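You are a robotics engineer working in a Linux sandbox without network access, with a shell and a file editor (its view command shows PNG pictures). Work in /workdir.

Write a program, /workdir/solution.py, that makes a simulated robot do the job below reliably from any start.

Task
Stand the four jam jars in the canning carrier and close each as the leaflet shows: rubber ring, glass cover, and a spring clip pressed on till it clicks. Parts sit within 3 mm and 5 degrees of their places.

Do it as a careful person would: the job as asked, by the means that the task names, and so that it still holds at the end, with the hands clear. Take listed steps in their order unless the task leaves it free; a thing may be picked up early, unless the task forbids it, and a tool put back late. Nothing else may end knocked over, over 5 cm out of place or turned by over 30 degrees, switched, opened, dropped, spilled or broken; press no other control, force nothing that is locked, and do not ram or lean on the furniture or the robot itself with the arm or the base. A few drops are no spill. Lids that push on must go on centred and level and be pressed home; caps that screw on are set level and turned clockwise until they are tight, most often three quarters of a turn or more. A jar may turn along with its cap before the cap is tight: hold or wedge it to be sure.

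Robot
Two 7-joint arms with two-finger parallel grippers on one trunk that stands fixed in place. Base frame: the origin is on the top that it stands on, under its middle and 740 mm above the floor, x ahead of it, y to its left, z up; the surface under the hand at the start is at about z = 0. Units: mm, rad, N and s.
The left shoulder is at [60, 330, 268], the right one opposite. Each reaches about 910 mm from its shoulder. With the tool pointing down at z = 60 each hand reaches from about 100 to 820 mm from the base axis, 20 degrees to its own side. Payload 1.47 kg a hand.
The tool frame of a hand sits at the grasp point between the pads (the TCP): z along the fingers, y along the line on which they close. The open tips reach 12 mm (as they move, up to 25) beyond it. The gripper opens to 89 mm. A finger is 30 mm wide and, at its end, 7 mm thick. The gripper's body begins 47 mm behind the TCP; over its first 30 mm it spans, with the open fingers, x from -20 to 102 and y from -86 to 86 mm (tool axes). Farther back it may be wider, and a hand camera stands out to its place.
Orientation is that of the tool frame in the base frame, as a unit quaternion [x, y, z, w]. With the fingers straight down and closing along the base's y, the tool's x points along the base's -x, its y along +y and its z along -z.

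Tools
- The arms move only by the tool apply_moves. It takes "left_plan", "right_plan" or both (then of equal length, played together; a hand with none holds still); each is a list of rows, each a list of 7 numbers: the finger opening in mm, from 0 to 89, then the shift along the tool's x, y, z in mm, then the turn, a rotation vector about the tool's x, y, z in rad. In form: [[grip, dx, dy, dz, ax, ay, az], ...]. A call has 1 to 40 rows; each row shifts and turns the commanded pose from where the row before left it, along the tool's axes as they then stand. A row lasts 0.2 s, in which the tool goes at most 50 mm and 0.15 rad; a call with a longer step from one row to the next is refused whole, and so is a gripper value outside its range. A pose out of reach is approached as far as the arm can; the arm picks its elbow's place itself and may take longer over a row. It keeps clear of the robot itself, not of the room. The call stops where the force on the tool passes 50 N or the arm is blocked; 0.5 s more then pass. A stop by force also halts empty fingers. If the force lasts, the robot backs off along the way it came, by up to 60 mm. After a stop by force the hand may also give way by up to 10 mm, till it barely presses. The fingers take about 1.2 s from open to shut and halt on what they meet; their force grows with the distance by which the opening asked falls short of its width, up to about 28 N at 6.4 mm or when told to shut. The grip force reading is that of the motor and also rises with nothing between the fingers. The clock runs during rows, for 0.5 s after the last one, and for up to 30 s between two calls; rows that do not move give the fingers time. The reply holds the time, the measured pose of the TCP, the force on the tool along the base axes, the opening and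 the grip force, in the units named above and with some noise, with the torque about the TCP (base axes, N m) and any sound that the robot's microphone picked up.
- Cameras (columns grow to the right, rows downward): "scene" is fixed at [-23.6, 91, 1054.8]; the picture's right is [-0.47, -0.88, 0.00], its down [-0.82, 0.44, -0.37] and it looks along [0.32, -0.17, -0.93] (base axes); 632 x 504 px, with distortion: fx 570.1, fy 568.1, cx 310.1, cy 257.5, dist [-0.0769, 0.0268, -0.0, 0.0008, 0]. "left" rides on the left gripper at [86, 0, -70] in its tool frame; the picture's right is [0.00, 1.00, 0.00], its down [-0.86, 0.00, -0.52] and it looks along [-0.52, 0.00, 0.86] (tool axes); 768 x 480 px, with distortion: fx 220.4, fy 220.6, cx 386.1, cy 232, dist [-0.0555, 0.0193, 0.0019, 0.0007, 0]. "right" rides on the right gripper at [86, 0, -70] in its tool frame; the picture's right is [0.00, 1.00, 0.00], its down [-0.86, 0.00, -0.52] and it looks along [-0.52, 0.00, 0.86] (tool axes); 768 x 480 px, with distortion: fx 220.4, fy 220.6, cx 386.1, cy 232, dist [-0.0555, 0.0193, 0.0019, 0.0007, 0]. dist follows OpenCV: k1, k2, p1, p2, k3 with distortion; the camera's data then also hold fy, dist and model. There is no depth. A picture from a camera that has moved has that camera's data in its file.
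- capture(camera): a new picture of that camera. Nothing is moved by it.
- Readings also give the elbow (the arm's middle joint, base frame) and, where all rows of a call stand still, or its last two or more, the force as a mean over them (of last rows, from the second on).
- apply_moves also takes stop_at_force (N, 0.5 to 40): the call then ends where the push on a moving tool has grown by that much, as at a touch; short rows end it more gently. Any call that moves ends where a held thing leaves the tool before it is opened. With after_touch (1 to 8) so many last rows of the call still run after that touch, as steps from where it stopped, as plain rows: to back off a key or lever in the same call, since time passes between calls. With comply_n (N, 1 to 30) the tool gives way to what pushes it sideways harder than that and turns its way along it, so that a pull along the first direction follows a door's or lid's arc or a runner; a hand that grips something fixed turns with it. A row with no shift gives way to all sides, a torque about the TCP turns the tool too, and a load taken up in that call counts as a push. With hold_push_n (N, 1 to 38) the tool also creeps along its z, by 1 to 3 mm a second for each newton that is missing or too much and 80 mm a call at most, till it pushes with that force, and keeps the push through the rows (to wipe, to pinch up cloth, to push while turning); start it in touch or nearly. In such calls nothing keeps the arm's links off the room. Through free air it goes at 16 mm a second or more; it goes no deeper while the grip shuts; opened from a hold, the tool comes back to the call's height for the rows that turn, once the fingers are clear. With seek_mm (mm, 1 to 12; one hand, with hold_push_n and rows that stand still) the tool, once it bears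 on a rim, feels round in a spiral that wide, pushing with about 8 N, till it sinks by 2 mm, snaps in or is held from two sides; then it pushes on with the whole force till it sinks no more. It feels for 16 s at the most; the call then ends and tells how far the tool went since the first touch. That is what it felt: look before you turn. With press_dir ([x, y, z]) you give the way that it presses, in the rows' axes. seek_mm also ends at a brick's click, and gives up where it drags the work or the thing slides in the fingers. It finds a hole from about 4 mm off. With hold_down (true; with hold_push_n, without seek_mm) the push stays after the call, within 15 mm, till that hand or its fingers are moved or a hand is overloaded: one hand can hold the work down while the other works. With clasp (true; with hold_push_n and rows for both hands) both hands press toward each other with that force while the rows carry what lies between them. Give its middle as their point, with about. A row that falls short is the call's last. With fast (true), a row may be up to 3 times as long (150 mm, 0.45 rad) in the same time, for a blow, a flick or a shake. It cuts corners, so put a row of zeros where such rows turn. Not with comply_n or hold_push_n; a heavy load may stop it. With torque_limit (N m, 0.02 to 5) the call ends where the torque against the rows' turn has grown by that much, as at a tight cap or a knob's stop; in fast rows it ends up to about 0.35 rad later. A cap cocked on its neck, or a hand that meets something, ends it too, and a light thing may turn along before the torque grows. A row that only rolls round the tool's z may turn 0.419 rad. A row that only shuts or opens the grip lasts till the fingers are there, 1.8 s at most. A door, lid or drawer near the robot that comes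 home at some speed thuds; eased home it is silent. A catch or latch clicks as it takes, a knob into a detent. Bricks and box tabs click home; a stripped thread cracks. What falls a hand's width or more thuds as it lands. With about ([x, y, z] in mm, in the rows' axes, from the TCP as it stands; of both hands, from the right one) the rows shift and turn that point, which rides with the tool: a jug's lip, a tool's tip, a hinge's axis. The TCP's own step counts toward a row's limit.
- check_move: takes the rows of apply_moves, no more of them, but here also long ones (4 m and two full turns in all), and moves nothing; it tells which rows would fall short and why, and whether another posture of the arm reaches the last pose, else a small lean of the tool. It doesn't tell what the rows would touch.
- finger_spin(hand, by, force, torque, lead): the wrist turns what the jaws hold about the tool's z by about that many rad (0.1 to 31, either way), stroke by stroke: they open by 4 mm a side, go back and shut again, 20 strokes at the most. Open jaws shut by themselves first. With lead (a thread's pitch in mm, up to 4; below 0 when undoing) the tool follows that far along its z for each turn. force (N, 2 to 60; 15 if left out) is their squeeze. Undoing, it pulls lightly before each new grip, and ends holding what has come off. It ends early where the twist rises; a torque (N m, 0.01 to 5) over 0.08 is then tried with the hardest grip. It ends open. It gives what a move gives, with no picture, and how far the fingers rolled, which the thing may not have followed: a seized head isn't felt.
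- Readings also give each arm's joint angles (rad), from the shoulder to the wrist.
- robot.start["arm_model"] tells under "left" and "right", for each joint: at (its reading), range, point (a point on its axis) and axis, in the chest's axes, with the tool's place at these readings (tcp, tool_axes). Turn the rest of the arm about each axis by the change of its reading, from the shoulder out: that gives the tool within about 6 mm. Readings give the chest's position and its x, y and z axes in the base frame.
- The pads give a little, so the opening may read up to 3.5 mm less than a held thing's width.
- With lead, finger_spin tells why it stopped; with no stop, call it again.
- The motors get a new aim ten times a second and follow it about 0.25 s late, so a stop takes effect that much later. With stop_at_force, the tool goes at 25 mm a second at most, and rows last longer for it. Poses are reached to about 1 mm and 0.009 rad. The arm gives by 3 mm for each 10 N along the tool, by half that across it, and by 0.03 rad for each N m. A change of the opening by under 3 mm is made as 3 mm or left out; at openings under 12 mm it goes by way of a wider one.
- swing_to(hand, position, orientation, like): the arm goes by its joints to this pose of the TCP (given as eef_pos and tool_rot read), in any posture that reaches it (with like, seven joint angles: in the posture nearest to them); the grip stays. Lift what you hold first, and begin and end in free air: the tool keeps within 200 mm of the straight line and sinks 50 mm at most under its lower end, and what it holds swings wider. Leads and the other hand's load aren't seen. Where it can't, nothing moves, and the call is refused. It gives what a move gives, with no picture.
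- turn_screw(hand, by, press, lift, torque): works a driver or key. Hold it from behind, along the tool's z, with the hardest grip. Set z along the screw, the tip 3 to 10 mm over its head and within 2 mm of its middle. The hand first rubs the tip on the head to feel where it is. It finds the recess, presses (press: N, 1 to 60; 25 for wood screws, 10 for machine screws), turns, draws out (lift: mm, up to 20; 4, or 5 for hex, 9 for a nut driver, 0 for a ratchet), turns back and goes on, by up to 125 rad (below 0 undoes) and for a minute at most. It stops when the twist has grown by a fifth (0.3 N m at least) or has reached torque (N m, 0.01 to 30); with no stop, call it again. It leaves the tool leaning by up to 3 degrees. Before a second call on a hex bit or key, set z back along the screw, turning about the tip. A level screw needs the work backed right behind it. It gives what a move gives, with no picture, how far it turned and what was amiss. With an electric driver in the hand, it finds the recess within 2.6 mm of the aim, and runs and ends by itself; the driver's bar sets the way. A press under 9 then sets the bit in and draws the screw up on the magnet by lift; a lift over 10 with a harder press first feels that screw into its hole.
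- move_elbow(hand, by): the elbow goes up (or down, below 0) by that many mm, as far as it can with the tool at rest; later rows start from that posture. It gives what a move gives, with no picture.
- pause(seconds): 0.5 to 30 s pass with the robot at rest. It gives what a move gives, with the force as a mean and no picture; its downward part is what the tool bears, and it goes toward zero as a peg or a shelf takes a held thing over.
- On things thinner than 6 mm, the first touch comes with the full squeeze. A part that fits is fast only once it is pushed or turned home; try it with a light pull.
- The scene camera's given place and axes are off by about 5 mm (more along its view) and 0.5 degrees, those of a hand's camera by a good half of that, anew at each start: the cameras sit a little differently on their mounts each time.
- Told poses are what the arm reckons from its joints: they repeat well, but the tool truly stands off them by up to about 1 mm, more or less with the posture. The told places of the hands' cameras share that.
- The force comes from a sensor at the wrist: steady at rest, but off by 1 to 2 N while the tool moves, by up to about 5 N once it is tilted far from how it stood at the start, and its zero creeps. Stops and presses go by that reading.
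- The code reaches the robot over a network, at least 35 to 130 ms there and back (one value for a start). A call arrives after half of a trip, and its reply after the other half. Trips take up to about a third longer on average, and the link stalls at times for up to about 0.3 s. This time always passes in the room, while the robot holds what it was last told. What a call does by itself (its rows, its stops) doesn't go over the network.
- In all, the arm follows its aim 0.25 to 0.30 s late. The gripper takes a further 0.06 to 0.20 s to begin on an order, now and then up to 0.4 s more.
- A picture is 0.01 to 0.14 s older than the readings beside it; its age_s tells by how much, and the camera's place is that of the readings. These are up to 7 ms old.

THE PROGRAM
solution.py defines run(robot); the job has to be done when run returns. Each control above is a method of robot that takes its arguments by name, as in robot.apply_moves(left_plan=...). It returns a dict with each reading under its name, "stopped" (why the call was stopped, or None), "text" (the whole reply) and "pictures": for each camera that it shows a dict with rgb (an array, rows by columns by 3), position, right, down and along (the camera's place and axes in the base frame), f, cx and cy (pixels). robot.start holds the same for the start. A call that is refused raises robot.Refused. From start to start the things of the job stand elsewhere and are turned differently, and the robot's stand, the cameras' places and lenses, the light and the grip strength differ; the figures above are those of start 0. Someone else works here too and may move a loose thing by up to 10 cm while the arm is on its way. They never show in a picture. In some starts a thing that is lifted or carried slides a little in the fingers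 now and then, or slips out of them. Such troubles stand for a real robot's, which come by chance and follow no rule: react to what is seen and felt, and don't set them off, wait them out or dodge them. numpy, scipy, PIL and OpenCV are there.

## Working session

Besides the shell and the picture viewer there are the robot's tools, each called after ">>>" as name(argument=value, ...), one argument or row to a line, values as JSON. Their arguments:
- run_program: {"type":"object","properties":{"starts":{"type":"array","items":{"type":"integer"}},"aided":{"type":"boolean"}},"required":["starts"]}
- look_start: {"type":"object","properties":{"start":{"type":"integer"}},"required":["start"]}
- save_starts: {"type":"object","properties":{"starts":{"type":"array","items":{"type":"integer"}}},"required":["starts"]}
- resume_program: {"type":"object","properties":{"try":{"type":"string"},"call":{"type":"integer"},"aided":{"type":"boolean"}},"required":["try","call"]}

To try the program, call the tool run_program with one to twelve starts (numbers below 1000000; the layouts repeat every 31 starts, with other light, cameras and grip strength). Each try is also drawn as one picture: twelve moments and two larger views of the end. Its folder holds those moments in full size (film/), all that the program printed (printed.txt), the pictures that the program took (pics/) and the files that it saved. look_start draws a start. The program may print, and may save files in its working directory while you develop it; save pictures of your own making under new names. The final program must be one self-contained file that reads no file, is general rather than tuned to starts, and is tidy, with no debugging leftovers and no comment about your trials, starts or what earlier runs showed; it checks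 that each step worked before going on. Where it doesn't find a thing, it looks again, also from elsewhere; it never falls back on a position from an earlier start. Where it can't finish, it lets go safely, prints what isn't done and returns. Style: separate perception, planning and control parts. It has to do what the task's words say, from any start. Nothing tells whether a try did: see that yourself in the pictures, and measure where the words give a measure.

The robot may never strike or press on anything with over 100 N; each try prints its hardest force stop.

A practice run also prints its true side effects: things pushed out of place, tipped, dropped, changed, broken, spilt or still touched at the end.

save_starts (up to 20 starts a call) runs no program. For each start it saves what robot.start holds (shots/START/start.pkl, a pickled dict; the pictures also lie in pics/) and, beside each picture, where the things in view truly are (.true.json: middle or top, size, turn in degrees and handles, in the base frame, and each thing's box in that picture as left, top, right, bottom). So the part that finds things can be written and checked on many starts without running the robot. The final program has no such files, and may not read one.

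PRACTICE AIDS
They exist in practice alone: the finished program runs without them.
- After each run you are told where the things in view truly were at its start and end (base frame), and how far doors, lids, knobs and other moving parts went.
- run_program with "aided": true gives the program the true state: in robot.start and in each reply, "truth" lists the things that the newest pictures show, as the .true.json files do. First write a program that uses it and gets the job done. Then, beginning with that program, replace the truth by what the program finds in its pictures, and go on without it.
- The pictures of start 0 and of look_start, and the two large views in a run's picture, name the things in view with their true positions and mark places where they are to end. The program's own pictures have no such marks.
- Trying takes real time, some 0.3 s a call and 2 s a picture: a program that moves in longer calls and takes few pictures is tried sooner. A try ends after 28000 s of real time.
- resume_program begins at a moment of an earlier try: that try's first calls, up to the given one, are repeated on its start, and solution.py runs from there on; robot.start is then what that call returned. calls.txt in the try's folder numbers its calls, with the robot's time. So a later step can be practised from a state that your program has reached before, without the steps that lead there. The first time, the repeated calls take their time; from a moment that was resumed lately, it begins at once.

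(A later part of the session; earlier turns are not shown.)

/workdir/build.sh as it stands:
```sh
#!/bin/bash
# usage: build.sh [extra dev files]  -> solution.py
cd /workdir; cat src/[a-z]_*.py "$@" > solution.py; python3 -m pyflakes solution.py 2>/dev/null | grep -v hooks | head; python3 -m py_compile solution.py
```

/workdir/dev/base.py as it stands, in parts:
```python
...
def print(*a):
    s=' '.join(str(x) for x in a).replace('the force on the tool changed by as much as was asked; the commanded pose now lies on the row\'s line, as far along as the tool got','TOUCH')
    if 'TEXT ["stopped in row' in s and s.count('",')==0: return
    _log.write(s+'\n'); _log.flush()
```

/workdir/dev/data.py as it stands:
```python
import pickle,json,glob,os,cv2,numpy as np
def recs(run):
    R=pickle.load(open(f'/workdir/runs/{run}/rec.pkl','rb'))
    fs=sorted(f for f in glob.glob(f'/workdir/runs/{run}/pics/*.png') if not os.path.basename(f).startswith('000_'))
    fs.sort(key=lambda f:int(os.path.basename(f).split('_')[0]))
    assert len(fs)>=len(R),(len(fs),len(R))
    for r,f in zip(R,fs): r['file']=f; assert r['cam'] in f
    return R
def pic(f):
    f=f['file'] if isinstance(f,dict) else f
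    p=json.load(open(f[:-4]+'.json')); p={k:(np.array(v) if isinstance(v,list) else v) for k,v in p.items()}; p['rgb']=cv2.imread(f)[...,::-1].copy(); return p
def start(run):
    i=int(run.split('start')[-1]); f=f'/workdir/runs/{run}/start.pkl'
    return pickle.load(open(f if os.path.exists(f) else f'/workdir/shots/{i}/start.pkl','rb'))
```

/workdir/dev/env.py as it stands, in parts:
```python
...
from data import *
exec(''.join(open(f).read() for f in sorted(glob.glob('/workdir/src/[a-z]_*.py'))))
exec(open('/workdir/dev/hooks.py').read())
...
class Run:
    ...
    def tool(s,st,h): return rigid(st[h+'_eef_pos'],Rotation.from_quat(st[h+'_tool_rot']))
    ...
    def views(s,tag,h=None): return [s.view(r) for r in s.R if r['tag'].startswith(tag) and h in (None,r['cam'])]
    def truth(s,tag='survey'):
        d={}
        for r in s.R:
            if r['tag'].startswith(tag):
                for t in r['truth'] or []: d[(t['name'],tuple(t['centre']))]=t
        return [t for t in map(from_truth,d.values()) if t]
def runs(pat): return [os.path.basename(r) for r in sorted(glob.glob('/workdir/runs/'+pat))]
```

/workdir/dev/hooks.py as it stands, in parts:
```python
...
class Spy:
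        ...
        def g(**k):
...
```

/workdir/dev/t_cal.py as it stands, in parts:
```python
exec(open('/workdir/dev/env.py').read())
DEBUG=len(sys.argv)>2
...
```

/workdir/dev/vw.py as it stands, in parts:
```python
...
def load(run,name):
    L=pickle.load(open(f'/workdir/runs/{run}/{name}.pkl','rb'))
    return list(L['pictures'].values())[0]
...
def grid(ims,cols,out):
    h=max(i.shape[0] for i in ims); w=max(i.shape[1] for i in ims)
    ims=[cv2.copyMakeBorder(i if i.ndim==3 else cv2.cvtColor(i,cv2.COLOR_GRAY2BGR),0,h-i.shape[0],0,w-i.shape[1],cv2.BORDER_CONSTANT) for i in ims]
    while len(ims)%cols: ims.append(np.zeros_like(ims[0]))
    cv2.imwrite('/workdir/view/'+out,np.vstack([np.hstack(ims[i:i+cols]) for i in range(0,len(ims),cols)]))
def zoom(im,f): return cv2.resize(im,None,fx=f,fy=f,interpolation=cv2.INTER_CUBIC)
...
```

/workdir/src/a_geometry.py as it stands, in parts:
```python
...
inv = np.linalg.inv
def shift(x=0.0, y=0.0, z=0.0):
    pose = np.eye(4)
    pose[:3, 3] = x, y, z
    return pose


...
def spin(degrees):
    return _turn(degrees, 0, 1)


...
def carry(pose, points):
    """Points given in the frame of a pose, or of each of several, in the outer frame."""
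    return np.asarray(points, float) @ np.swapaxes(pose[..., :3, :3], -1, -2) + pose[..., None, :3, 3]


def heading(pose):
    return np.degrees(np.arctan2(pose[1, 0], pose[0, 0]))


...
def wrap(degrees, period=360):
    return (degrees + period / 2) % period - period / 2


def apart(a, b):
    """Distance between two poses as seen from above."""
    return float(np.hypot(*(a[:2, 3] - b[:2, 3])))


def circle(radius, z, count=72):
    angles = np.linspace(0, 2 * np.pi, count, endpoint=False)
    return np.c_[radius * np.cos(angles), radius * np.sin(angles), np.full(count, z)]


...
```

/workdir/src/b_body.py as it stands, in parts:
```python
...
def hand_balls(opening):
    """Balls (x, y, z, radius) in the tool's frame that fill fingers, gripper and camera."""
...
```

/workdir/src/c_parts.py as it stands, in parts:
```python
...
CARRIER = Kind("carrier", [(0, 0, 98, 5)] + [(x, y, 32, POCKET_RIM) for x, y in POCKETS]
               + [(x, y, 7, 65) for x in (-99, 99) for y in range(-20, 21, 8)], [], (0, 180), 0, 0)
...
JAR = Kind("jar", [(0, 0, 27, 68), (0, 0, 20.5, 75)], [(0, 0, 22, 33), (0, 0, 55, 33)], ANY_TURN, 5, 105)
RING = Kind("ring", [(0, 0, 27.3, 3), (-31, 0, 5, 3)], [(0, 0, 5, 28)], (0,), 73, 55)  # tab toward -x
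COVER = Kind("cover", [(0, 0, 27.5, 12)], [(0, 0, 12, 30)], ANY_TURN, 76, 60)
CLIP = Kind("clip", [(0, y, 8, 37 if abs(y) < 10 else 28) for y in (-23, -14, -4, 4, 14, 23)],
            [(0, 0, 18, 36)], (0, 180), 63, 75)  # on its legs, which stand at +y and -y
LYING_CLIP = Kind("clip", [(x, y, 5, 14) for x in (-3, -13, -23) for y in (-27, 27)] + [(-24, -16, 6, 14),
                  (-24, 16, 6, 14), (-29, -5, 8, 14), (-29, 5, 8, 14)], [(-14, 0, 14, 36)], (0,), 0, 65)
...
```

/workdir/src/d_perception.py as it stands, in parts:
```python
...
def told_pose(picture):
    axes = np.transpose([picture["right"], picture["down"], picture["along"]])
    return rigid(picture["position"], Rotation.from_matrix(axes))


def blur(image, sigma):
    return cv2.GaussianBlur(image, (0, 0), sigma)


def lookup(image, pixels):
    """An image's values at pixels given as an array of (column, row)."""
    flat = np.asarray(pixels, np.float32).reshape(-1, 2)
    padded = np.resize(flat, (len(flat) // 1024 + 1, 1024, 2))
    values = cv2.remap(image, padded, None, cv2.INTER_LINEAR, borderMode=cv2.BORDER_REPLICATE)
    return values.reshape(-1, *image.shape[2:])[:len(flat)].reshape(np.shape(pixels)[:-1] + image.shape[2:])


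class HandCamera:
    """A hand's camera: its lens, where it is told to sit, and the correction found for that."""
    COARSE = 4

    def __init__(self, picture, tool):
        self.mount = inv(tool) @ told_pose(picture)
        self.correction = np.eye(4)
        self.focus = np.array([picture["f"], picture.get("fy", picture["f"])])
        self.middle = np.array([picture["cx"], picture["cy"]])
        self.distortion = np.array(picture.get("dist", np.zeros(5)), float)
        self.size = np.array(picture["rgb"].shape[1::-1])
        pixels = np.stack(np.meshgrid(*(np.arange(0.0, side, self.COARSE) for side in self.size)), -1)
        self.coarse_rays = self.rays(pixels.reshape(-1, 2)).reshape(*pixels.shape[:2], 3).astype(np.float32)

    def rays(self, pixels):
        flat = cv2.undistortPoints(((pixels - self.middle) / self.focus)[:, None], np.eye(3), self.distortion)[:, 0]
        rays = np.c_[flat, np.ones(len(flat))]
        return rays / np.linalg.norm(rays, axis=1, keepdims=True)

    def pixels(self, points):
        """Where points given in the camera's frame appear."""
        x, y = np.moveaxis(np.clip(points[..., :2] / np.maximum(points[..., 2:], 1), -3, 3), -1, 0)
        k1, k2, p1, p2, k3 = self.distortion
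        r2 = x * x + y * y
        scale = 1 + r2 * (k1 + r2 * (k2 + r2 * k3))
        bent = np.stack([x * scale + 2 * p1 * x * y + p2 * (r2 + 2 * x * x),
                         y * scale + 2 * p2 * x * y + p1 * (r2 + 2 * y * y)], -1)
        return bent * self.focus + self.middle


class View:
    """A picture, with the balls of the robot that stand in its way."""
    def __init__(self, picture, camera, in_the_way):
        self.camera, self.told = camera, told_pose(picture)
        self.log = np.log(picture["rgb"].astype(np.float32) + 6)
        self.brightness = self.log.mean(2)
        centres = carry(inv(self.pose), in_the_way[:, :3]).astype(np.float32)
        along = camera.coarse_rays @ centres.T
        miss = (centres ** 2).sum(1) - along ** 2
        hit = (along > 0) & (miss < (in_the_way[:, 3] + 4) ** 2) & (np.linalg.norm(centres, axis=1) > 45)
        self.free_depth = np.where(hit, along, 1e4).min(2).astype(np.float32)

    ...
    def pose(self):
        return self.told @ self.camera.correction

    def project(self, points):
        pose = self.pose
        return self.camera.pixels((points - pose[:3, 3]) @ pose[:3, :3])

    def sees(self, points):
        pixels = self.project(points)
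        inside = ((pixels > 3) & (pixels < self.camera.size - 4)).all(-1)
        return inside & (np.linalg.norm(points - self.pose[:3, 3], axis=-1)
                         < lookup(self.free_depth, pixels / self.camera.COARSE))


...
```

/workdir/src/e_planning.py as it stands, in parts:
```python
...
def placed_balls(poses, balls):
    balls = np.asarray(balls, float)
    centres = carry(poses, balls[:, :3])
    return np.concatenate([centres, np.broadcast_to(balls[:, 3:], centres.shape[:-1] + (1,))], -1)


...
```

View /workdir/view/a.png

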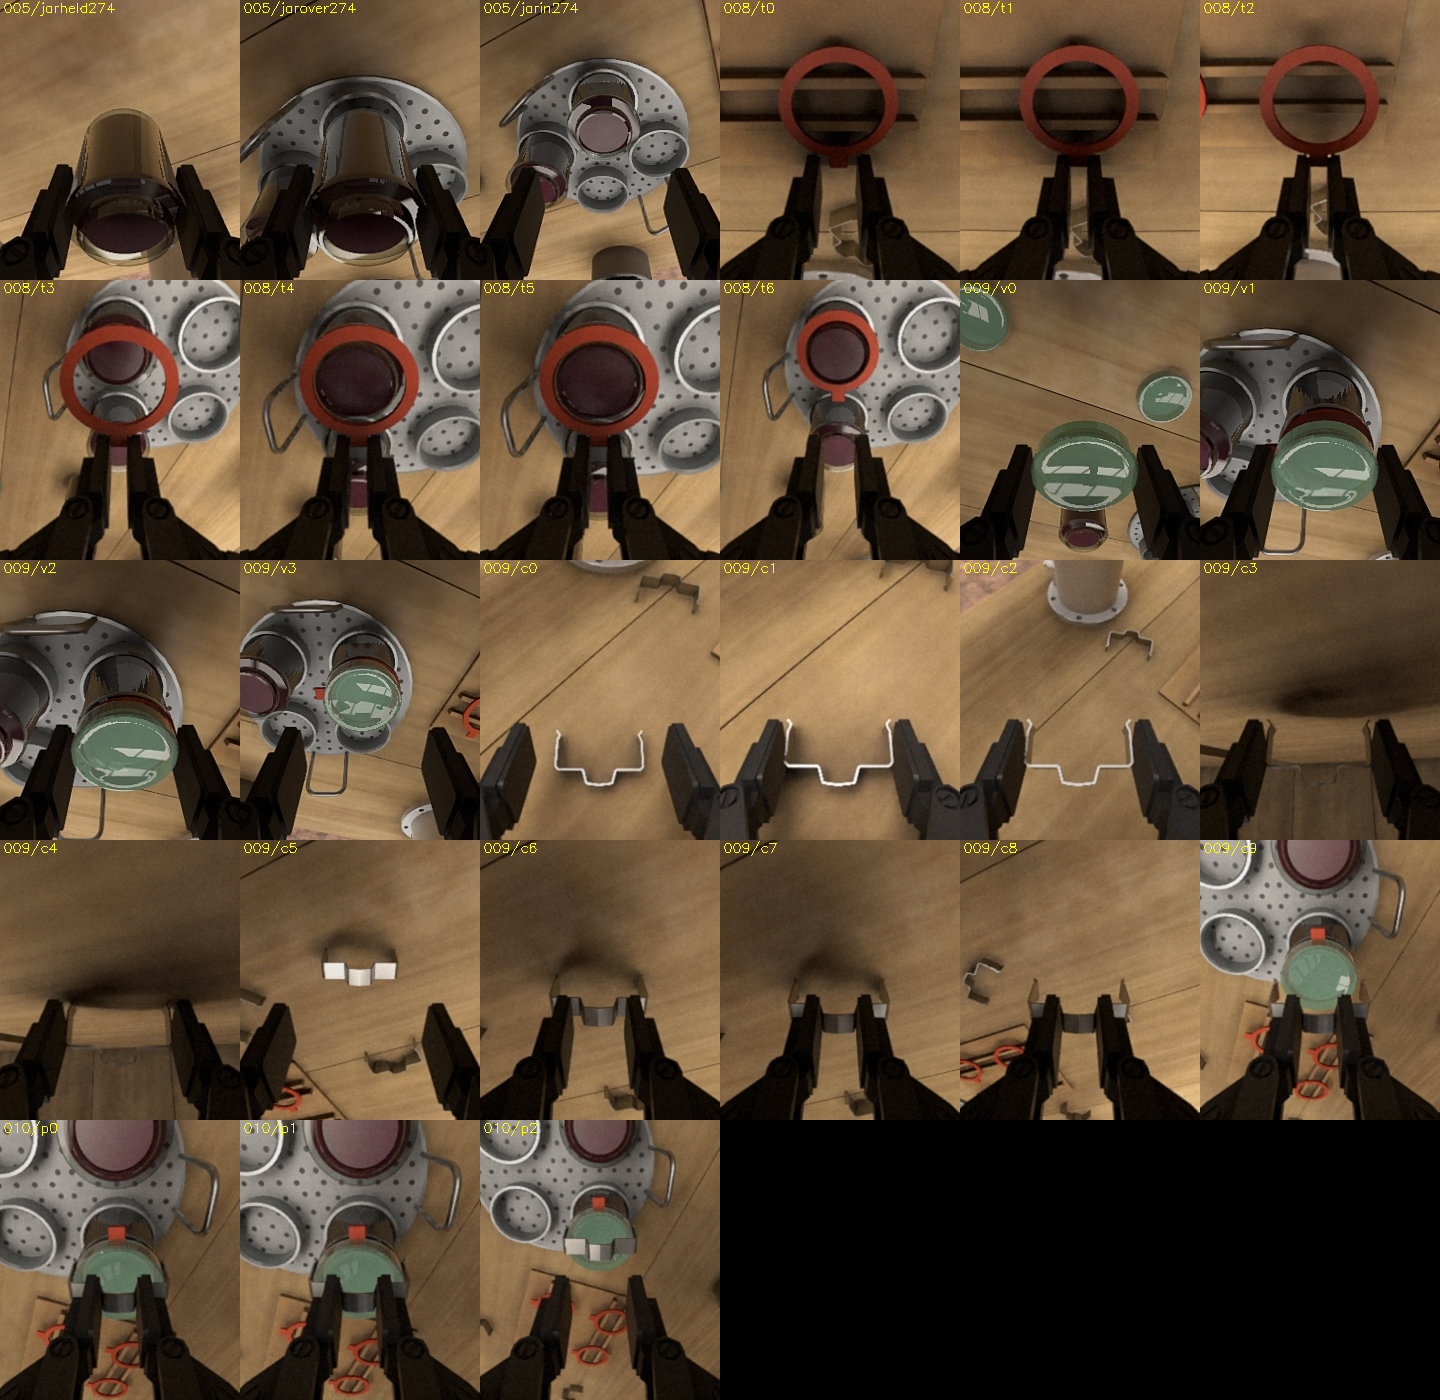

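```bash
cd /workdir && cat > src/d2_detect.py <<'E'


# ---- finding things: many views are laid over each other on a plane at the thing's height

@dataclass
class Mark:
    """How a kind of thing stands out: its colour at spots on it exceeds that at spots around it."""
    height: float
    colour: tuple  # weights of red, green and blue
    sides: list  # for each side of the thing, the spots on it and those around it
    turns: tuple
    least: float


def round_mark(height, colour, on, around, least):
    def quarter(radii, number):
        return np.vstack([circle(radius, 0, 48)[12 * number:12 * number + 12, :2] for radius in radii])
    return Mark(height, colour, [(quarter(on, side), quarter(around, side)) for side in range(4)], (0,), least)


def along(corners, spacing=1.5):
    """Points spread along a line through the corners, and the line's direction at each."""
    corners = np.array(corners, float)
    points, directions = [], []
    for a, b in zip(corners, corners[1:]):
        count = max(1, round(np.linalg.norm(b - a) / spacing))
        points += [a + (b - a) * (index + 0.5) / count for index in range(count)]
        directions += [(b - a) / np.linalg.norm(b - a)] * count
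    return np.array(points), np.array(directions)


def lying_clip_mark():
    sides = []
    for corners in ([(-3, 29), (-26, 29)], [(-26, 29), (-26, 11), (-35, 8), (-36, 0)]):
        points, directions = along(corners)
        aside = 11 * directions[:, ::-1] * [1, -1]
        sides += [(points * [1, side], np.vstack([points - aside, points + aside]) * [1, side]) for side in (1, -1)]
    return Mark(7, (-1, 0, 0.3), sides, tuple(range(0, 360, 10)), 0.05)


MARKS = {
    CARRIER: round_mark(5, (-1, 0, 1), (70, 80, 90), (108, 115), 0.15),
    JAR: round_mark(70, (0.5, -1, 0.5), (5, 10, 14), (33, 38), 0.1),
    RING: round_mark(17, (1, -1, 0), (23, 25), (12, 36), 0.12),
    COVER: round_mark(9, (-1, 1, 0), (12, 18, 22), (33, 37), 0.12),
    LYING_CLIP: lying_clip_mark(),
}


class Chart:
    """A grid over a part of the bench."""
    STEP = 2.5

    def __init__(self, views, low, high):
        self.views, self.low = views, np.array(low, float)
        self.grid = np.stack(np.meshgrid(*(np.arange(a, b, self.STEP) for a, b in zip(low, high)), indexing="ij"), -1)

    def layer(self, height):
        """The colours on a plane, as they differ from the bench's; nearer views count for more."""
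        points = np.dstack([self.grid, np.full(self.grid.shape[:2], height)]).astype(np.float32)
        total, weights = np.zeros(points.shape, np.float32), np.zeros(points.shape[:2], np.float32)
        for view in self.views:
            seen = view.sees(points)
            weight = (400 / np.linalg.norm(points[seen] - view.pose[:3, 3], axis=1)) ** 4
            total[seen] += weight[:, None] * (lookup(view.log, view.project(points[seen])) - view.camera.bench_colour)
            weights[seen] += weight
        nearest_seen = ndimage.distance_transform_edt(weights == 0, return_distances=False, return_indices=True)
        return (total / np.maximum(weights, 1e-9)[..., None])[tuple(nearest_seen)]

    def kernel(self, on, around, turn):
        half = int(np.linalg.norm(around, axis=1).max() / self.STEP) + 2
        kernel = np.zeros((2 * half + 1, 2 * half + 1), np.float32)
        for spots, sign in ((on, 1), (around, -1)):
            cells = np.round(spots @ spin(turn)[:2, :2].T / self.STEP).astype(int) + half
            np.add.at(kernel, tuple(cells.T), sign / len(spots))
        return kernel

    def find(self, mark, count):
        """The poses at which all sides of the mark stand out best, each with its contrast."""
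        image = blur(self.layer(mark.height) @ np.float32(mark.colour), 0.6)
        scores = np.array([np.min([cv2.filter2D(image, -1, self.kernel(on, around, turn)) for on, around in mark.sides], 0)
                           for turn in mark.turns])
        best, found = scores.max(0), []
        while len(found) < count and best.max() > mark.least:
            cell = np.unravel_index(best.argmax(), best.shape)
            found.append((shift(*self.grid[cell]) @ spin(mark.turns[scores[(slice(None), *cell)].argmax()]), best[cell]))
            best[np.linalg.norm(self.grid - self.grid[cell], axis=2) < 45] = 0
        return found


def learn_bench_colour(views):
    """Notes the colour that the bench has in each camera that took the views."""
    points = np.array([(x, y, 0) for x in range(150, 500, 10) for y in range(-350, 351, 10)], float)
    for camera in {view.camera for view in views}:
        camera.bench_colour = np.median(np.vstack([lookup(view.log, view.project(points[view.sees(points)]))
                                                   for view in views if view.camera is camera]), 0)
E
sed -i 's#src/\[a-z\]_\*.py#src/[a-z]*_*.py#' build.sh dev/env.py; mv src/d_perception.py src/d1_views.py; ls src
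cat > dev/t_det.py <<'E'
exec(open('/workdir/dev/env.py').read())
for run in runs(sys.argv[1]):
    r=Run(run); V=r.views('survey'); T=r.truth(); learn_bench_colour(V); t=time.time()
    ch=Chart(V,(-100,-900),(900,900)); line=run[4:]
    for k,m in MARKS.items():
        m.least=0.01; F=ch.find(m,12); tr=[t for t in T if t.kind is k]
        good=[(s,min(apart(p,t.pose) for t in tr)) for p,s in F if min(apart(p,t.pose) for t in tr)<15]
        bad=[(s,p) for p,s in F if min(apart(p,t.pose) for t in tr)>=15]
        if k is LYING_CLIP: bad=[(s,p) for s,p in bad if all(apart(p@shift(-18),t.pose)>(130 if t.kind is CARRIER else 55) for t in T if t.kind is not k)]
        line+=f" | {k.name} {len(good)}/{len(tr)} {min([g[0] for g in good],default=0):.2f} e{max([g[1] for g in good],default=0):.0f}"+(f" F{bad[0][0]:.2f}({bad[0][1][0,3]:.0f},{bad[0][1][1,3]:.0f})" if bad else '')
    print(line,round(time.time()-t))
E
python3 dev/t_det.py '01[12]_*'
```

```text
a_geometry.py
b_body.py
c_parts.py
d1_views.py
d2_detect.py
e_planning.py
f_control.py
start0 | carrier 1/1 0.46 e1 F0.11(198,-72) | jar 4/4 0.16 e7 F0.13(350,898) | ring 4/4 0.39 e1 F0.09(375,-300) | cover 4/4 0.34 e3 F0.08(695,-720) | clip 3/3 0.12 e4 F0.16(402,-500) 5
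start1 | carrier 1/1 0.44 e3 F0.09(320,38) | jar 4/4 0.18 e5 F0.08(755,-710) | ring 4/4 0.41 e4 F0.09(288,-200) | cover 4/4 0.22 e4 F0.09(-52,0) | clip 3/3 0.11 e6 F0.19(-100,-22) 5
start12 | carrier 1/1 0.47 e1 F0.10(265,-202) | jar 4/4 0.25 e4 F0.12(872,-448) | ring 4/4 0.42 e2 F0.07(330,-440) | cover 4/4 0.20 e5 F0.12(62,370) | clip 4/4 0.15 e3 F0.19(-100,-25) 4
start16 | carrier 1/1 0.45 e1 F0.09(38,342) | jar 4/4 0.30 e3 F0.06(802,398) | ring 4/4 0.33 e2 F0.04(832,480) | cover 4/4 0.32 e3 F0.21(768,-15) | clip 3/3 0.15 e5 F0.17(738,-202) 4
start22 | carrier 1/1 0.44 e3 F0.09(165,-112) | jar 4/4 0.18 e4 F0.11(48,8) | ring 4/4 0.42 e2 F0.10(375,-500) | cover 4/4 0.33 e2 F0.10(-28,355) | clip 3/3 0.13 e5 F0.22(-100,25) 4
start23 | carrier 1/1 0.39 e4 F0.12(225,898) | jar 4/4 0.25 e4 F0.07(898,218) | ring 4/4 0.39 e2 F0.09(378,-100) | cover 4/4 0.27 e5 F0.11(332,-100) | clip 3/3 0.15 e4 F0.17(-100,-22) 5
start30 | carrier 1/1 0.46 e4 F0.14(238,-128) | jar 4/4 0.16 e9 F0.11(255,898) | ring 4/4 0.37 e4 F0.05(232,-342) | cover 4/4 0.32 e3 F0.13(648,-712) | clip 3/3 0.17 e5 F0.21(-100,20) 5
start4 | carrier 1/1 0.46 e0 F0.11(285,-125) | jar 4/4 0.14 e5 F0.12(350,898) | ring 4/4 0.42 e2 F0.08(330,-335) | cover 4/4 0.33 e2 F0.14(438,-720) | clip 3/3 0.15 e8 F0.22(528,-228) 5
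start6 | carrier 1/1 0.47 e4 F0.11(260,-310) | jar 4/4 0.19 e5 F0.09(898,-605) | ring 4/4 0.41 e3 F0.06(330,-538) | cover 4/4 0.31 e2 F0.07(-38,352) | clip 3/3 0.18 e7 F0.18(525,-292) 5
start8 | carrier 1/1 0.47 e6 F0.11(370,2) | jar 4/4 0.14 e3 F0.15(750,898) | ring 4/4 0.41 e2 F0.07(332,-160) | cover 4/4 0.30 e2 F0.09(335,-200) | clip 3/3 0.15 e4 F0.23(-100,22) 5
start9 | carrier 1/1 0.47 e3 F0.09(248,-290) | jar 4/4 0.20 e7 F0.09(318,732) | ring 4/4 0.42 e4 F0.10(380,-498) | cover 4/4 0.27 e2 F0.11(-52,-5) | clip 3/3 0.17 e5 F0.19(495,-275) 5
```

```bash
cd /workdir && cat > /tmp/a.py <<'E'
exec(open('/workdir/dev/env.py').read())
ims=[]
for run in ['012_start22','012_start16','012_start8','012_start30']:
    r=Run(run); V=r.views('survey'); learn_bench_colour(V); ch=Chart(V,(-100,-900),(900,900))
    L=ch.layer(0); a=blur(L[...,0]-L[...,1],1.5); b=blur(L[...,1]-L[...,2],1.5); br=blur(L.mean(2),1.5); loc=br-cv2.medianBlur(np.clip(br*60+128,0,255).astype(np.uint8),61)/60+128/60
    im=np.dstack([np.abs(b)>0.16,np.abs(a)>0.1,loc<-0.15]).astype(np.uint8)*255
    ims.append(im[::-1,::-1].copy())
    J=ch.layer(70)@np.float32([0.15,-1,0.7]); ims.append(np.clip(80+200*J,0,255).astype(np.uint8)[::-1,::-1].copy())
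grid(ims,2,'a.png')
E
python3 /tmp/a.py
```

```text
(no output)
```

View /workdir/view/a.png

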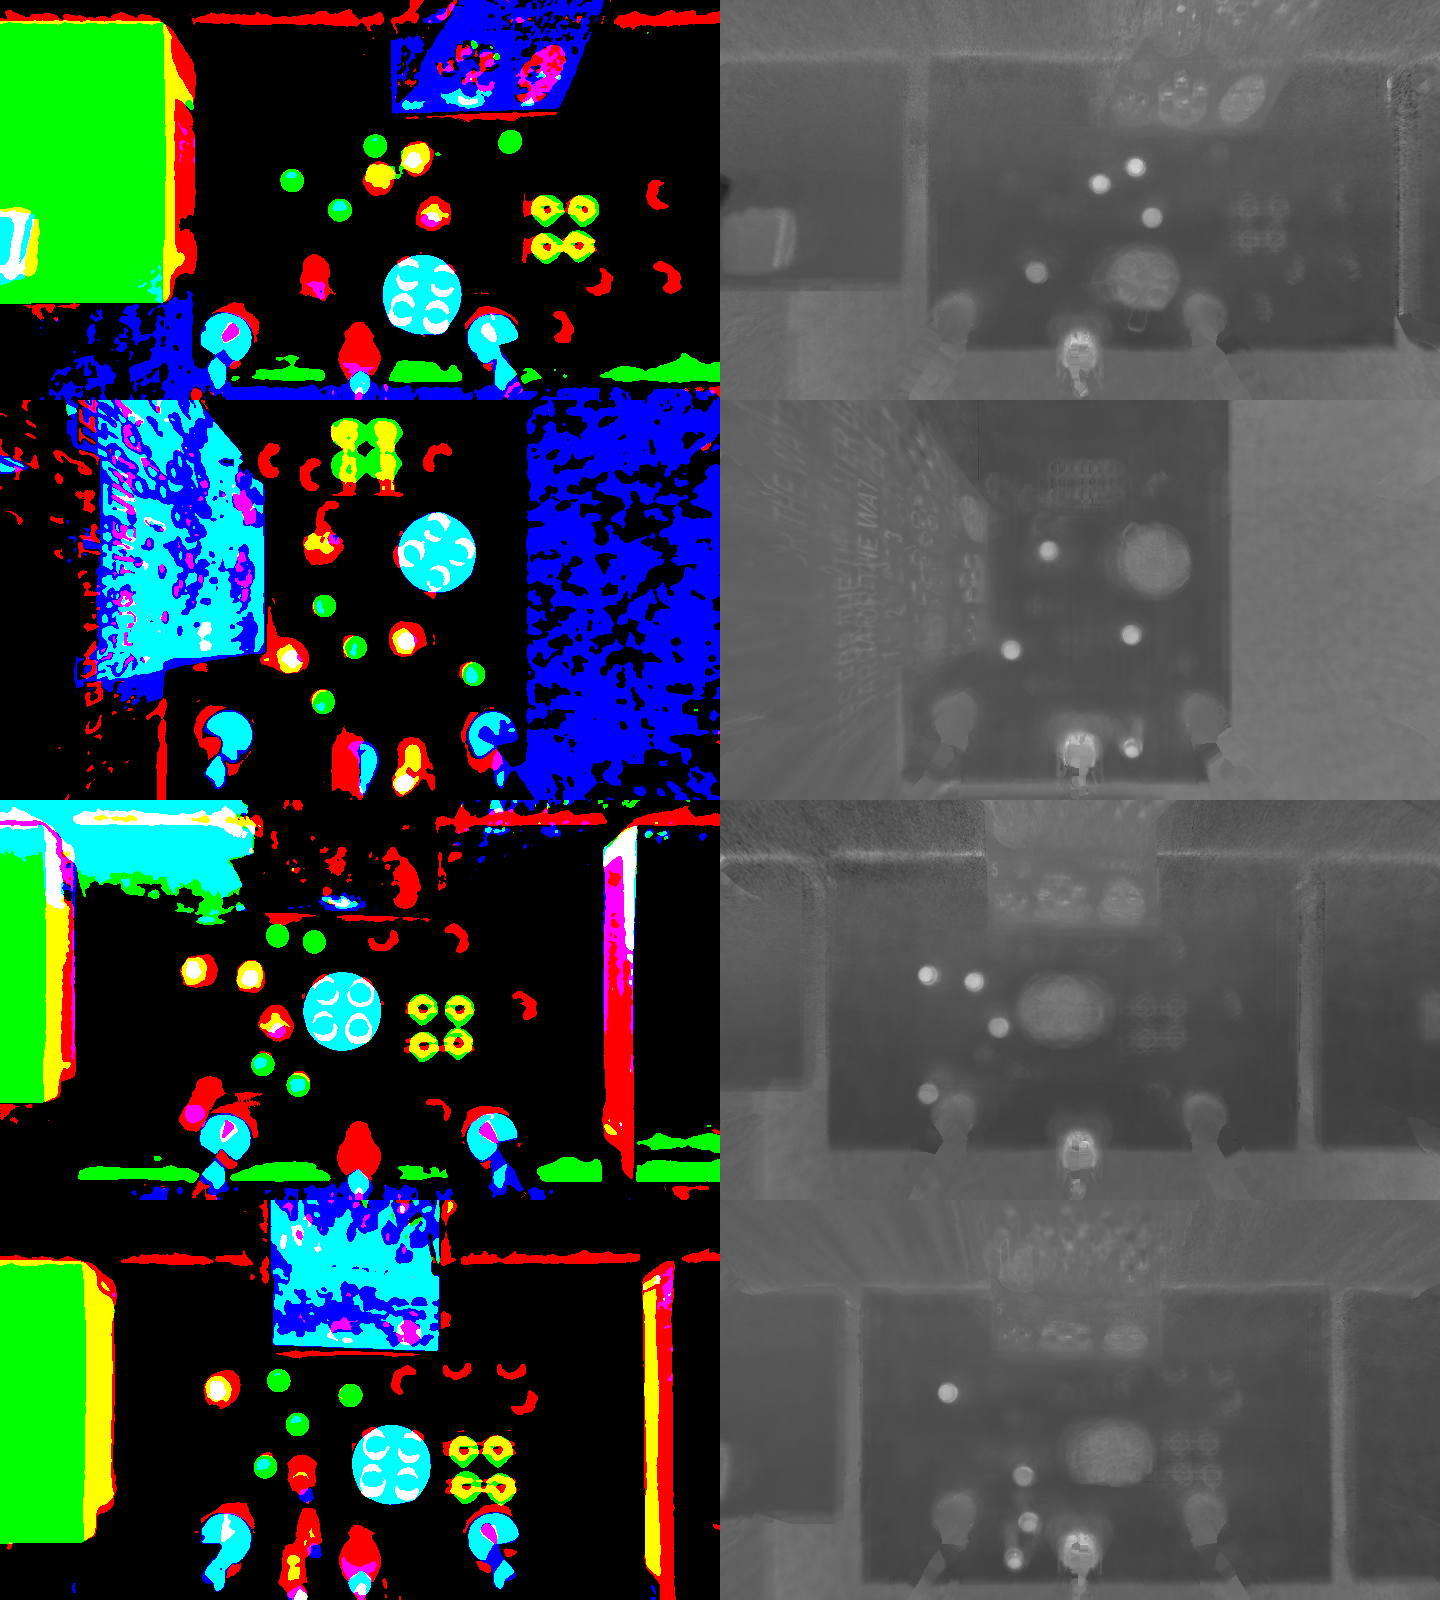

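```bash
cd /workdir && python3 - <<'E'
s=open('src/d1_views.py').read()
s=s.replace("(miss < (in_the_way[:, 3] + 4) ** 2)","(miss < (1.1 * in_the_way[:, 3] + 1) ** 2)").replace("COARSE = 4","COARSE = 3")
s=s.replace("        self.correction = np.eye(4)\n","        self.correction = np.eye(4)\n        self.bench_colour = None\n")
open('src/d1_views.py','w').write(s)
s=open('src/d2_detect.py').read()
s=s.replace("round_mark(70, (0.5, -1, 0.5), (5, 10, 14), (33, 38), 0.1)","round_mark(70, (0.15, -1, 0.7), (5, 10, 14), (30, 35), 0.15)")
open('src/d2_detect.py','w').write(s)
E
cat > src/d3_outline.py <<'E'


# ---- measuring a part from near by: its outline is moved until it lies on the picture's edges

ORANGE, GREEN, GREY, ANY_COLOUR = (1, -1, 0), (-1, 1, 0), (-0.6, 0, 1), (0, 0, 0)


def edge(points, normals, colour, drop=0.0, line=False):
    """Rows of an outline: point, outward normal, colour of the inside, drop and inset.

    Where a wall faces the camera, its edge is seen at its foot, which lies lower by drop.
    A line has the colour on itself instead of on one side.
    """
    normals = np.broadcast_to(normals, np.shape(points))
    return np.c_[points, normals, np.tile([*colour, drop, not line], (len(points), 1))]


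def round_edge(radius, z, colour, drop=0.0, sense=1):
    return edge(circle(radius, z), sense * circle(1, 0), colour, drop)


def straight_edges(corners, colour, **more):
    """Edges along the corners, with the part on their left as seen from above."""
    points, directions = along(corners)
    return edge(points, np.cross(directions, (0, 0, 1)), colour, **more)


def ring_outline():
    outer = round_edge(27.3, 3, ORANGE, drop=3)
    tab = straight_edges([(-27.5, 4.75, 3), (-35.5, 4.75, 3), (-35.5, -4.75, 3), (-27.5, -4.75, 3)], ORANGE, drop=3)
    return np.vstack([outer[outer[:, 0] > -26.6], round_edge(21.2, 3, ORANGE, drop=3, sense=-1), tab, tab])


CLIP_PROFILE = [(30.5, 0), (27.8, 3.5), (29.2, 6), (29.2, 26.3), (11, 26.3), (8.5, 35.5), (0, 36.5)]  # y and z


def lying_clip_outline():
    half = [(-z, y, 14) for y, z in CLIP_PROFILE]
    corners = half + [(x, -y, z) for x, y, z in half[-2::-1]]
    return np.vstack([straight_edges(way, GREY, line=True) for way in (corners, corners[::-1])])


def clip_outline():
    shoulder = [(7, 13, 27.3), (7, 29.5, 27.3), (-7, 29.5, 27.3), (-7, 13, 27.3)]
    foot = [(7, 30.5, 0), (-7, 30.5, 0)]
    leg, _ = along([(7, 29.2, 6), (7, 29.2, 26)])
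    half = np.vstack([straight_edges(shoulder, ANY_COLOUR), straight_edges(foot, ANY_COLOUR),
                      straight_edges([(7, -8, 36.6), (7, 8, 36.6)], ANY_COLOUR),
                      edge(leg, (0, 1, 0), ANY_COLOUR), edge(leg * [-1, 1, 1], (0, 1, 0), ANY_COLOUR)])
    return np.vstack([half, half * [-1, -1, 1, -1, -1, 1, 1, 1, 1, 1, 1]])


OUTLINES = {
    JAR: np.vstack([round_edge(17.5, 70, ANY_COLOUR), round_edge(20.5, 75, ANY_COLOUR), round_edge(27, 67, ANY_COLOUR, drop=3)]),
    RING: ring_outline(),
    COVER: round_edge(27.5, 10, GREEN),
    LYING_CLIP: lying_clip_outline(),
    CLIP: clip_outline(),
}


def nudges(steps):
    """Small poses from rows of three shifts and three turns."""
    poses = np.tile(np.eye(4), (len(steps), 1, 1))
    poses[:, :3, :3] = Rotation.from_rotvec(steps[:, 3:], degrees=True).as_matrix()
    poses[:, :3, 3] = steps[:, :3]
    return poses


def lattice(counts):
    return np.stack(np.meshgrid(*(np.arange(-count, count + 1) for count in counts)), -1).reshape(-1, len(counts))


class Gauge:
    """Tells how well an outline near a pose lies on the edges of a view, seen at a given width."""

    def __init__(self, view, outline, pose, width):
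        eye = carry(inv(pose), view.pose[None, :3, 3])[0]
        points, normals = outline[:, :3].copy(), outline[:, 3:6]
        points[:, 2] -= outline[:, 9] * (((eye - points) * normals).sum(1) > 0)
        inner, outer = points - width * outline[:, 10:] * normals, points + width * (2 - outline[:, 10:]) * normals
        seen = view.sees(carry(pose, inner)) & view.sees(carry(pose, outer))
        self.view, self.share_seen = view, seen.mean()
        self.inner, self.outer, self.colours = inner[seen], outer[seen], outline[seen, 6:9].astype(np.float32)
        self.image = blur(view.log, max(0.6, 0.5 * width * view.camera.focus[0] / np.linalg.norm(eye)))

    def contrasts(self, poses):
        inner, outer = (lookup(self.image, self.view.project(carry(poses, spots))) for spots in (self.inner, self.outer))
        step = inner - outer
        contrast = np.where(self.colours.any(1), (step * self.colours).sum(-1), 0.6 * np.linalg.norm(step, axis=-1))
        return contrast / (np.abs(contrast) + 0.3)


def fit(views, outline, guess, leeway):
    """The pose near the guess that suits the views best, and how well it does, from 0 to 1.

    The leeway is given for the three shifts and the three turns, in the axes of the guess.
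    """
    leeway = np.array(leeway, float)
    scale = np.array([1, 1, 1, 2, 2, 2])
    best, score = np.zeros(6), 0.0
    widths = [width for width in (3, 1.6, 1.0, 0.7) if width < max(1.1, leeway[:2].max() / 2)]
    for width in widths:
        gauges = [Gauge(view, outline, guess @ nudges(best[None])[0], width) for view in views]
        if max(gauge.share_seen for gauge in gauges) < 0.15:
            return guess, 0.0
        first = [(np.ceil(leeway / scale / width).astype(int), width)] * (width == widths[0])
        for counts, step in first + [(leeway > 0, width / part) for part in (2, 2, 4, 4, 8, 8)]:
            steps = np.clip(best + lattice(counts.astype(int)) * step * scale, -leeway, leeway)
            scores = np.hstack([gauge.contrasts(guess @ nudges(steps)) for gauge in gauges]).mean(1)
            chosen = (scores - 0.02 * ((steps / np.maximum(leeway, 1e-6)) ** 2).sum(1)).argmax()
            best, score = steps[chosen], scores[chosen]
    return guess @ nudges(best[None])[0], float(score)
E
cat >> dev/env.py <<'E'
def overlay(v,outline,pose,f=3,half=60,col=(0,255,0)):
    g=Gauge(v,outline,pose,0.0001); P=v.project(carry(pose,g.inner)); c=v.project(carry(pose,outline[:,:3])).mean(0).round()
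    im=zoom(cv2.getRectSubPix(v.bgr,(2*half+1,2*half+1),tuple(map(float,c))),f)
    for p in ((P-c+half+0.5)*f-0.5): cv2.circle(im,(int(p[0]*16),int(p[1]*16)),10,col,-1,cv2.LINE_AA,4)
    return im
E
cat > dev/t_fit.py <<'E'
exec(open('/workdir/dev/env.py').read())
K={'jar':JAR,'cover':COVER,'ring':RING,'clip':LYING_CLIP}; rng=np.random.default_rng(0); ims=[]
for name in sys.argv[2:]:
  k=K[name]; E=[]
  for run in runs(sys.argv[1]):
    r=Run(run)
    for v in r.views('hover '+name):
        xy=np.array(list(map(float,v.rec['tag'].split()[-2:]))); T=[t for t in map(from_truth,v.rec['truth']) if t and t.kind is k]
        if not T: continue
        t=min(T,key=lambda t:np.linalg.norm(t.pose[:2,3]-xy)); yw=0 if k in(JAR,COVER) else 1
        if np.linalg.norm(t.pose[:2,3]-xy)>30: continue
        g=t.pose@shift(*rng.uniform(-7,7,2))@spin(yw*rng.uniform(-12,12)); t0=time.time()
        p,s=fit([v],OUTLINES[k],g,(12,12,0,0,0,20*yw)); dt=time.time()-t0
        _,s0=fit([v],OUTLINES[k],g@shift(70,70),(12,12,0,0,0,20*yw))
        e=v.tool[:3,:3].T@(p-t.pose)[:3,3]; E.append([*e[:2],wrap(heading(p)-heading(t.pose)),s,s0,dt]); ims.append(overlay(v,OUTLINES[k],p,2,55))
  E=np.array(E); print(name,len(E),'mean',E.mean(0),'sd',E.std(0),'\n  min',E.min(0),'max',E.max(0))
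grid(ims[:36],6,'a.png')
E
python3 dev/t_fit.py '01[12]_*' jar cover ring clip
```

```text
jar 20 mean [-0.79  0.12  0.    0.45  0.1   0.02] sd [0.81 1.04 0.   0.05 0.05 0.  ] 
  min [-2.01 -2.56  0.    0.37  0.    0.02] max [0.93 2.   0.   0.57 0.2  0.03]
cover 22 mean [-0.54  0.06  0.    0.3   0.02  0.02] sd [0.68 0.57 0.   0.02 0.02 0.  ] 
  min [-1.95 -0.9   0.    0.26  0.    0.02] max [0.51 1.27 0.   0.34 0.08 0.02]
ring 16 mean [ 0.25  0.1  -0.2   0.47  0.05  0.05] sd [0.9  0.61 0.61 0.02 0.07 0.  ] 
  min [-1.64 -0.72 -1.51  0.44  0.    0.05] max [1.82 1.74 0.82 0.52 0.28 0.06]
clip 38 mean [-0.    0.02  0.14  0.4   0.03  0.05] sd [0.7  0.77 0.68 0.11 0.02 0.  ] 
  min [-2.02 -1.8  -0.62  0.15  0.01  0.04] max [1.35 1.25 3.72 0.58 0.09 0.06]
```

View /workdir/view/a.png

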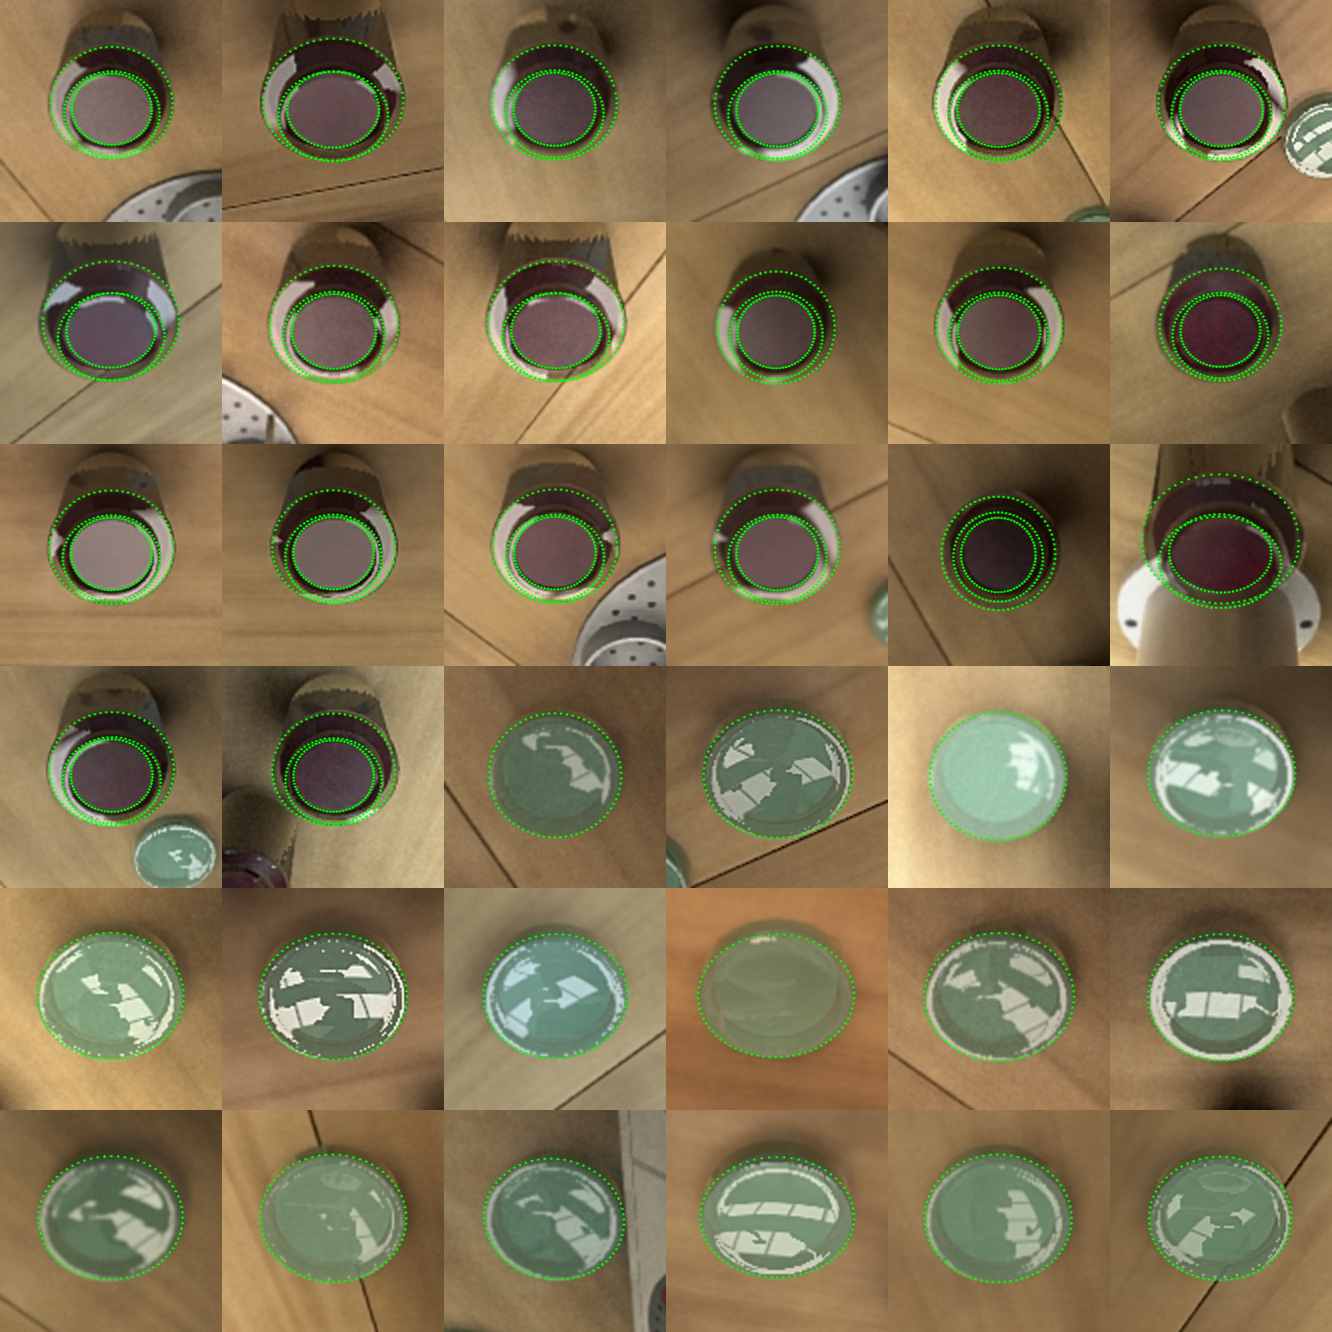

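```bash
cd /workdir && cat > /tmp/a.py <<'E'
exec(open('/workdir/dev/env.py').read())
r=Run('011_start0')
def old(n):
    a,b=n.split('/'); L=pickle.load(open(f'/workdir/runs/{a}_start0/{b}.pkl','rb')); h=list(L['pictures'])[0]; p=L['pictures'][h]
    tool=told_pose(p)@inv(r.cam[h].mount); v=View(p,r.cam[h],placed_balls(tool,hand_balls(L.get(h+'_grip_width',60)))); v.bgr=p['rgb'][...,::-1].copy(); v.tool=tool; v.truth=L.get('truth'); return v
ims=[]
for n,k in (('005/jarheld274',JAR),('005/jarover274',JAR),('008/t4',JAR),('009/v0',COVER),('009/v1',COVER),('009/v2',COVER)):
    v=old(n); T=[t for t in map(from_truth,v.truth) if t and t.kind is k]; t=min(T,key=lambda t:np.linalg.norm(t.pose[:3,3]-v.tool[:3,3]-[0,0,-40*(k is JAR)]))
    p,s=fit([v],OUTLINES[k],t.pose,(4,4,0,0,0,0)); print(n,t.pose[:3,3],v.tool[:3,:3].T@(p-t.pose)[:3,3],s)
    im=overlay(v,OUTLINES[k][::3],p,3.5,68); ims.append(im)
grid(ims,3,'a.png')
E
python3 /tmp/a.py
```

```text
005/jarheld274 [273. 323.  85.] [ 0.91 -0.04 -0.  ] 0.48151829838752747
005/jarover274 [297. -98.  34.] [-1.  -0.3 -0. ] 0.4737195670604706
008/t4 [268. -20.   5.] [ 0.39 -0.4  -0.  ] 0.3817802965641022
009/v0 [412. 175. 115.] [-0.75 -0.38 -0.  ] 0.343298077583313
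009/v1 [297. -99.  84.] [-1.06 -0.23  0.  ] 0.3531592786312103
009/v2 [297. -99.  76.] [-0.79  0.04 -0.  ] 0.3624378740787506
```

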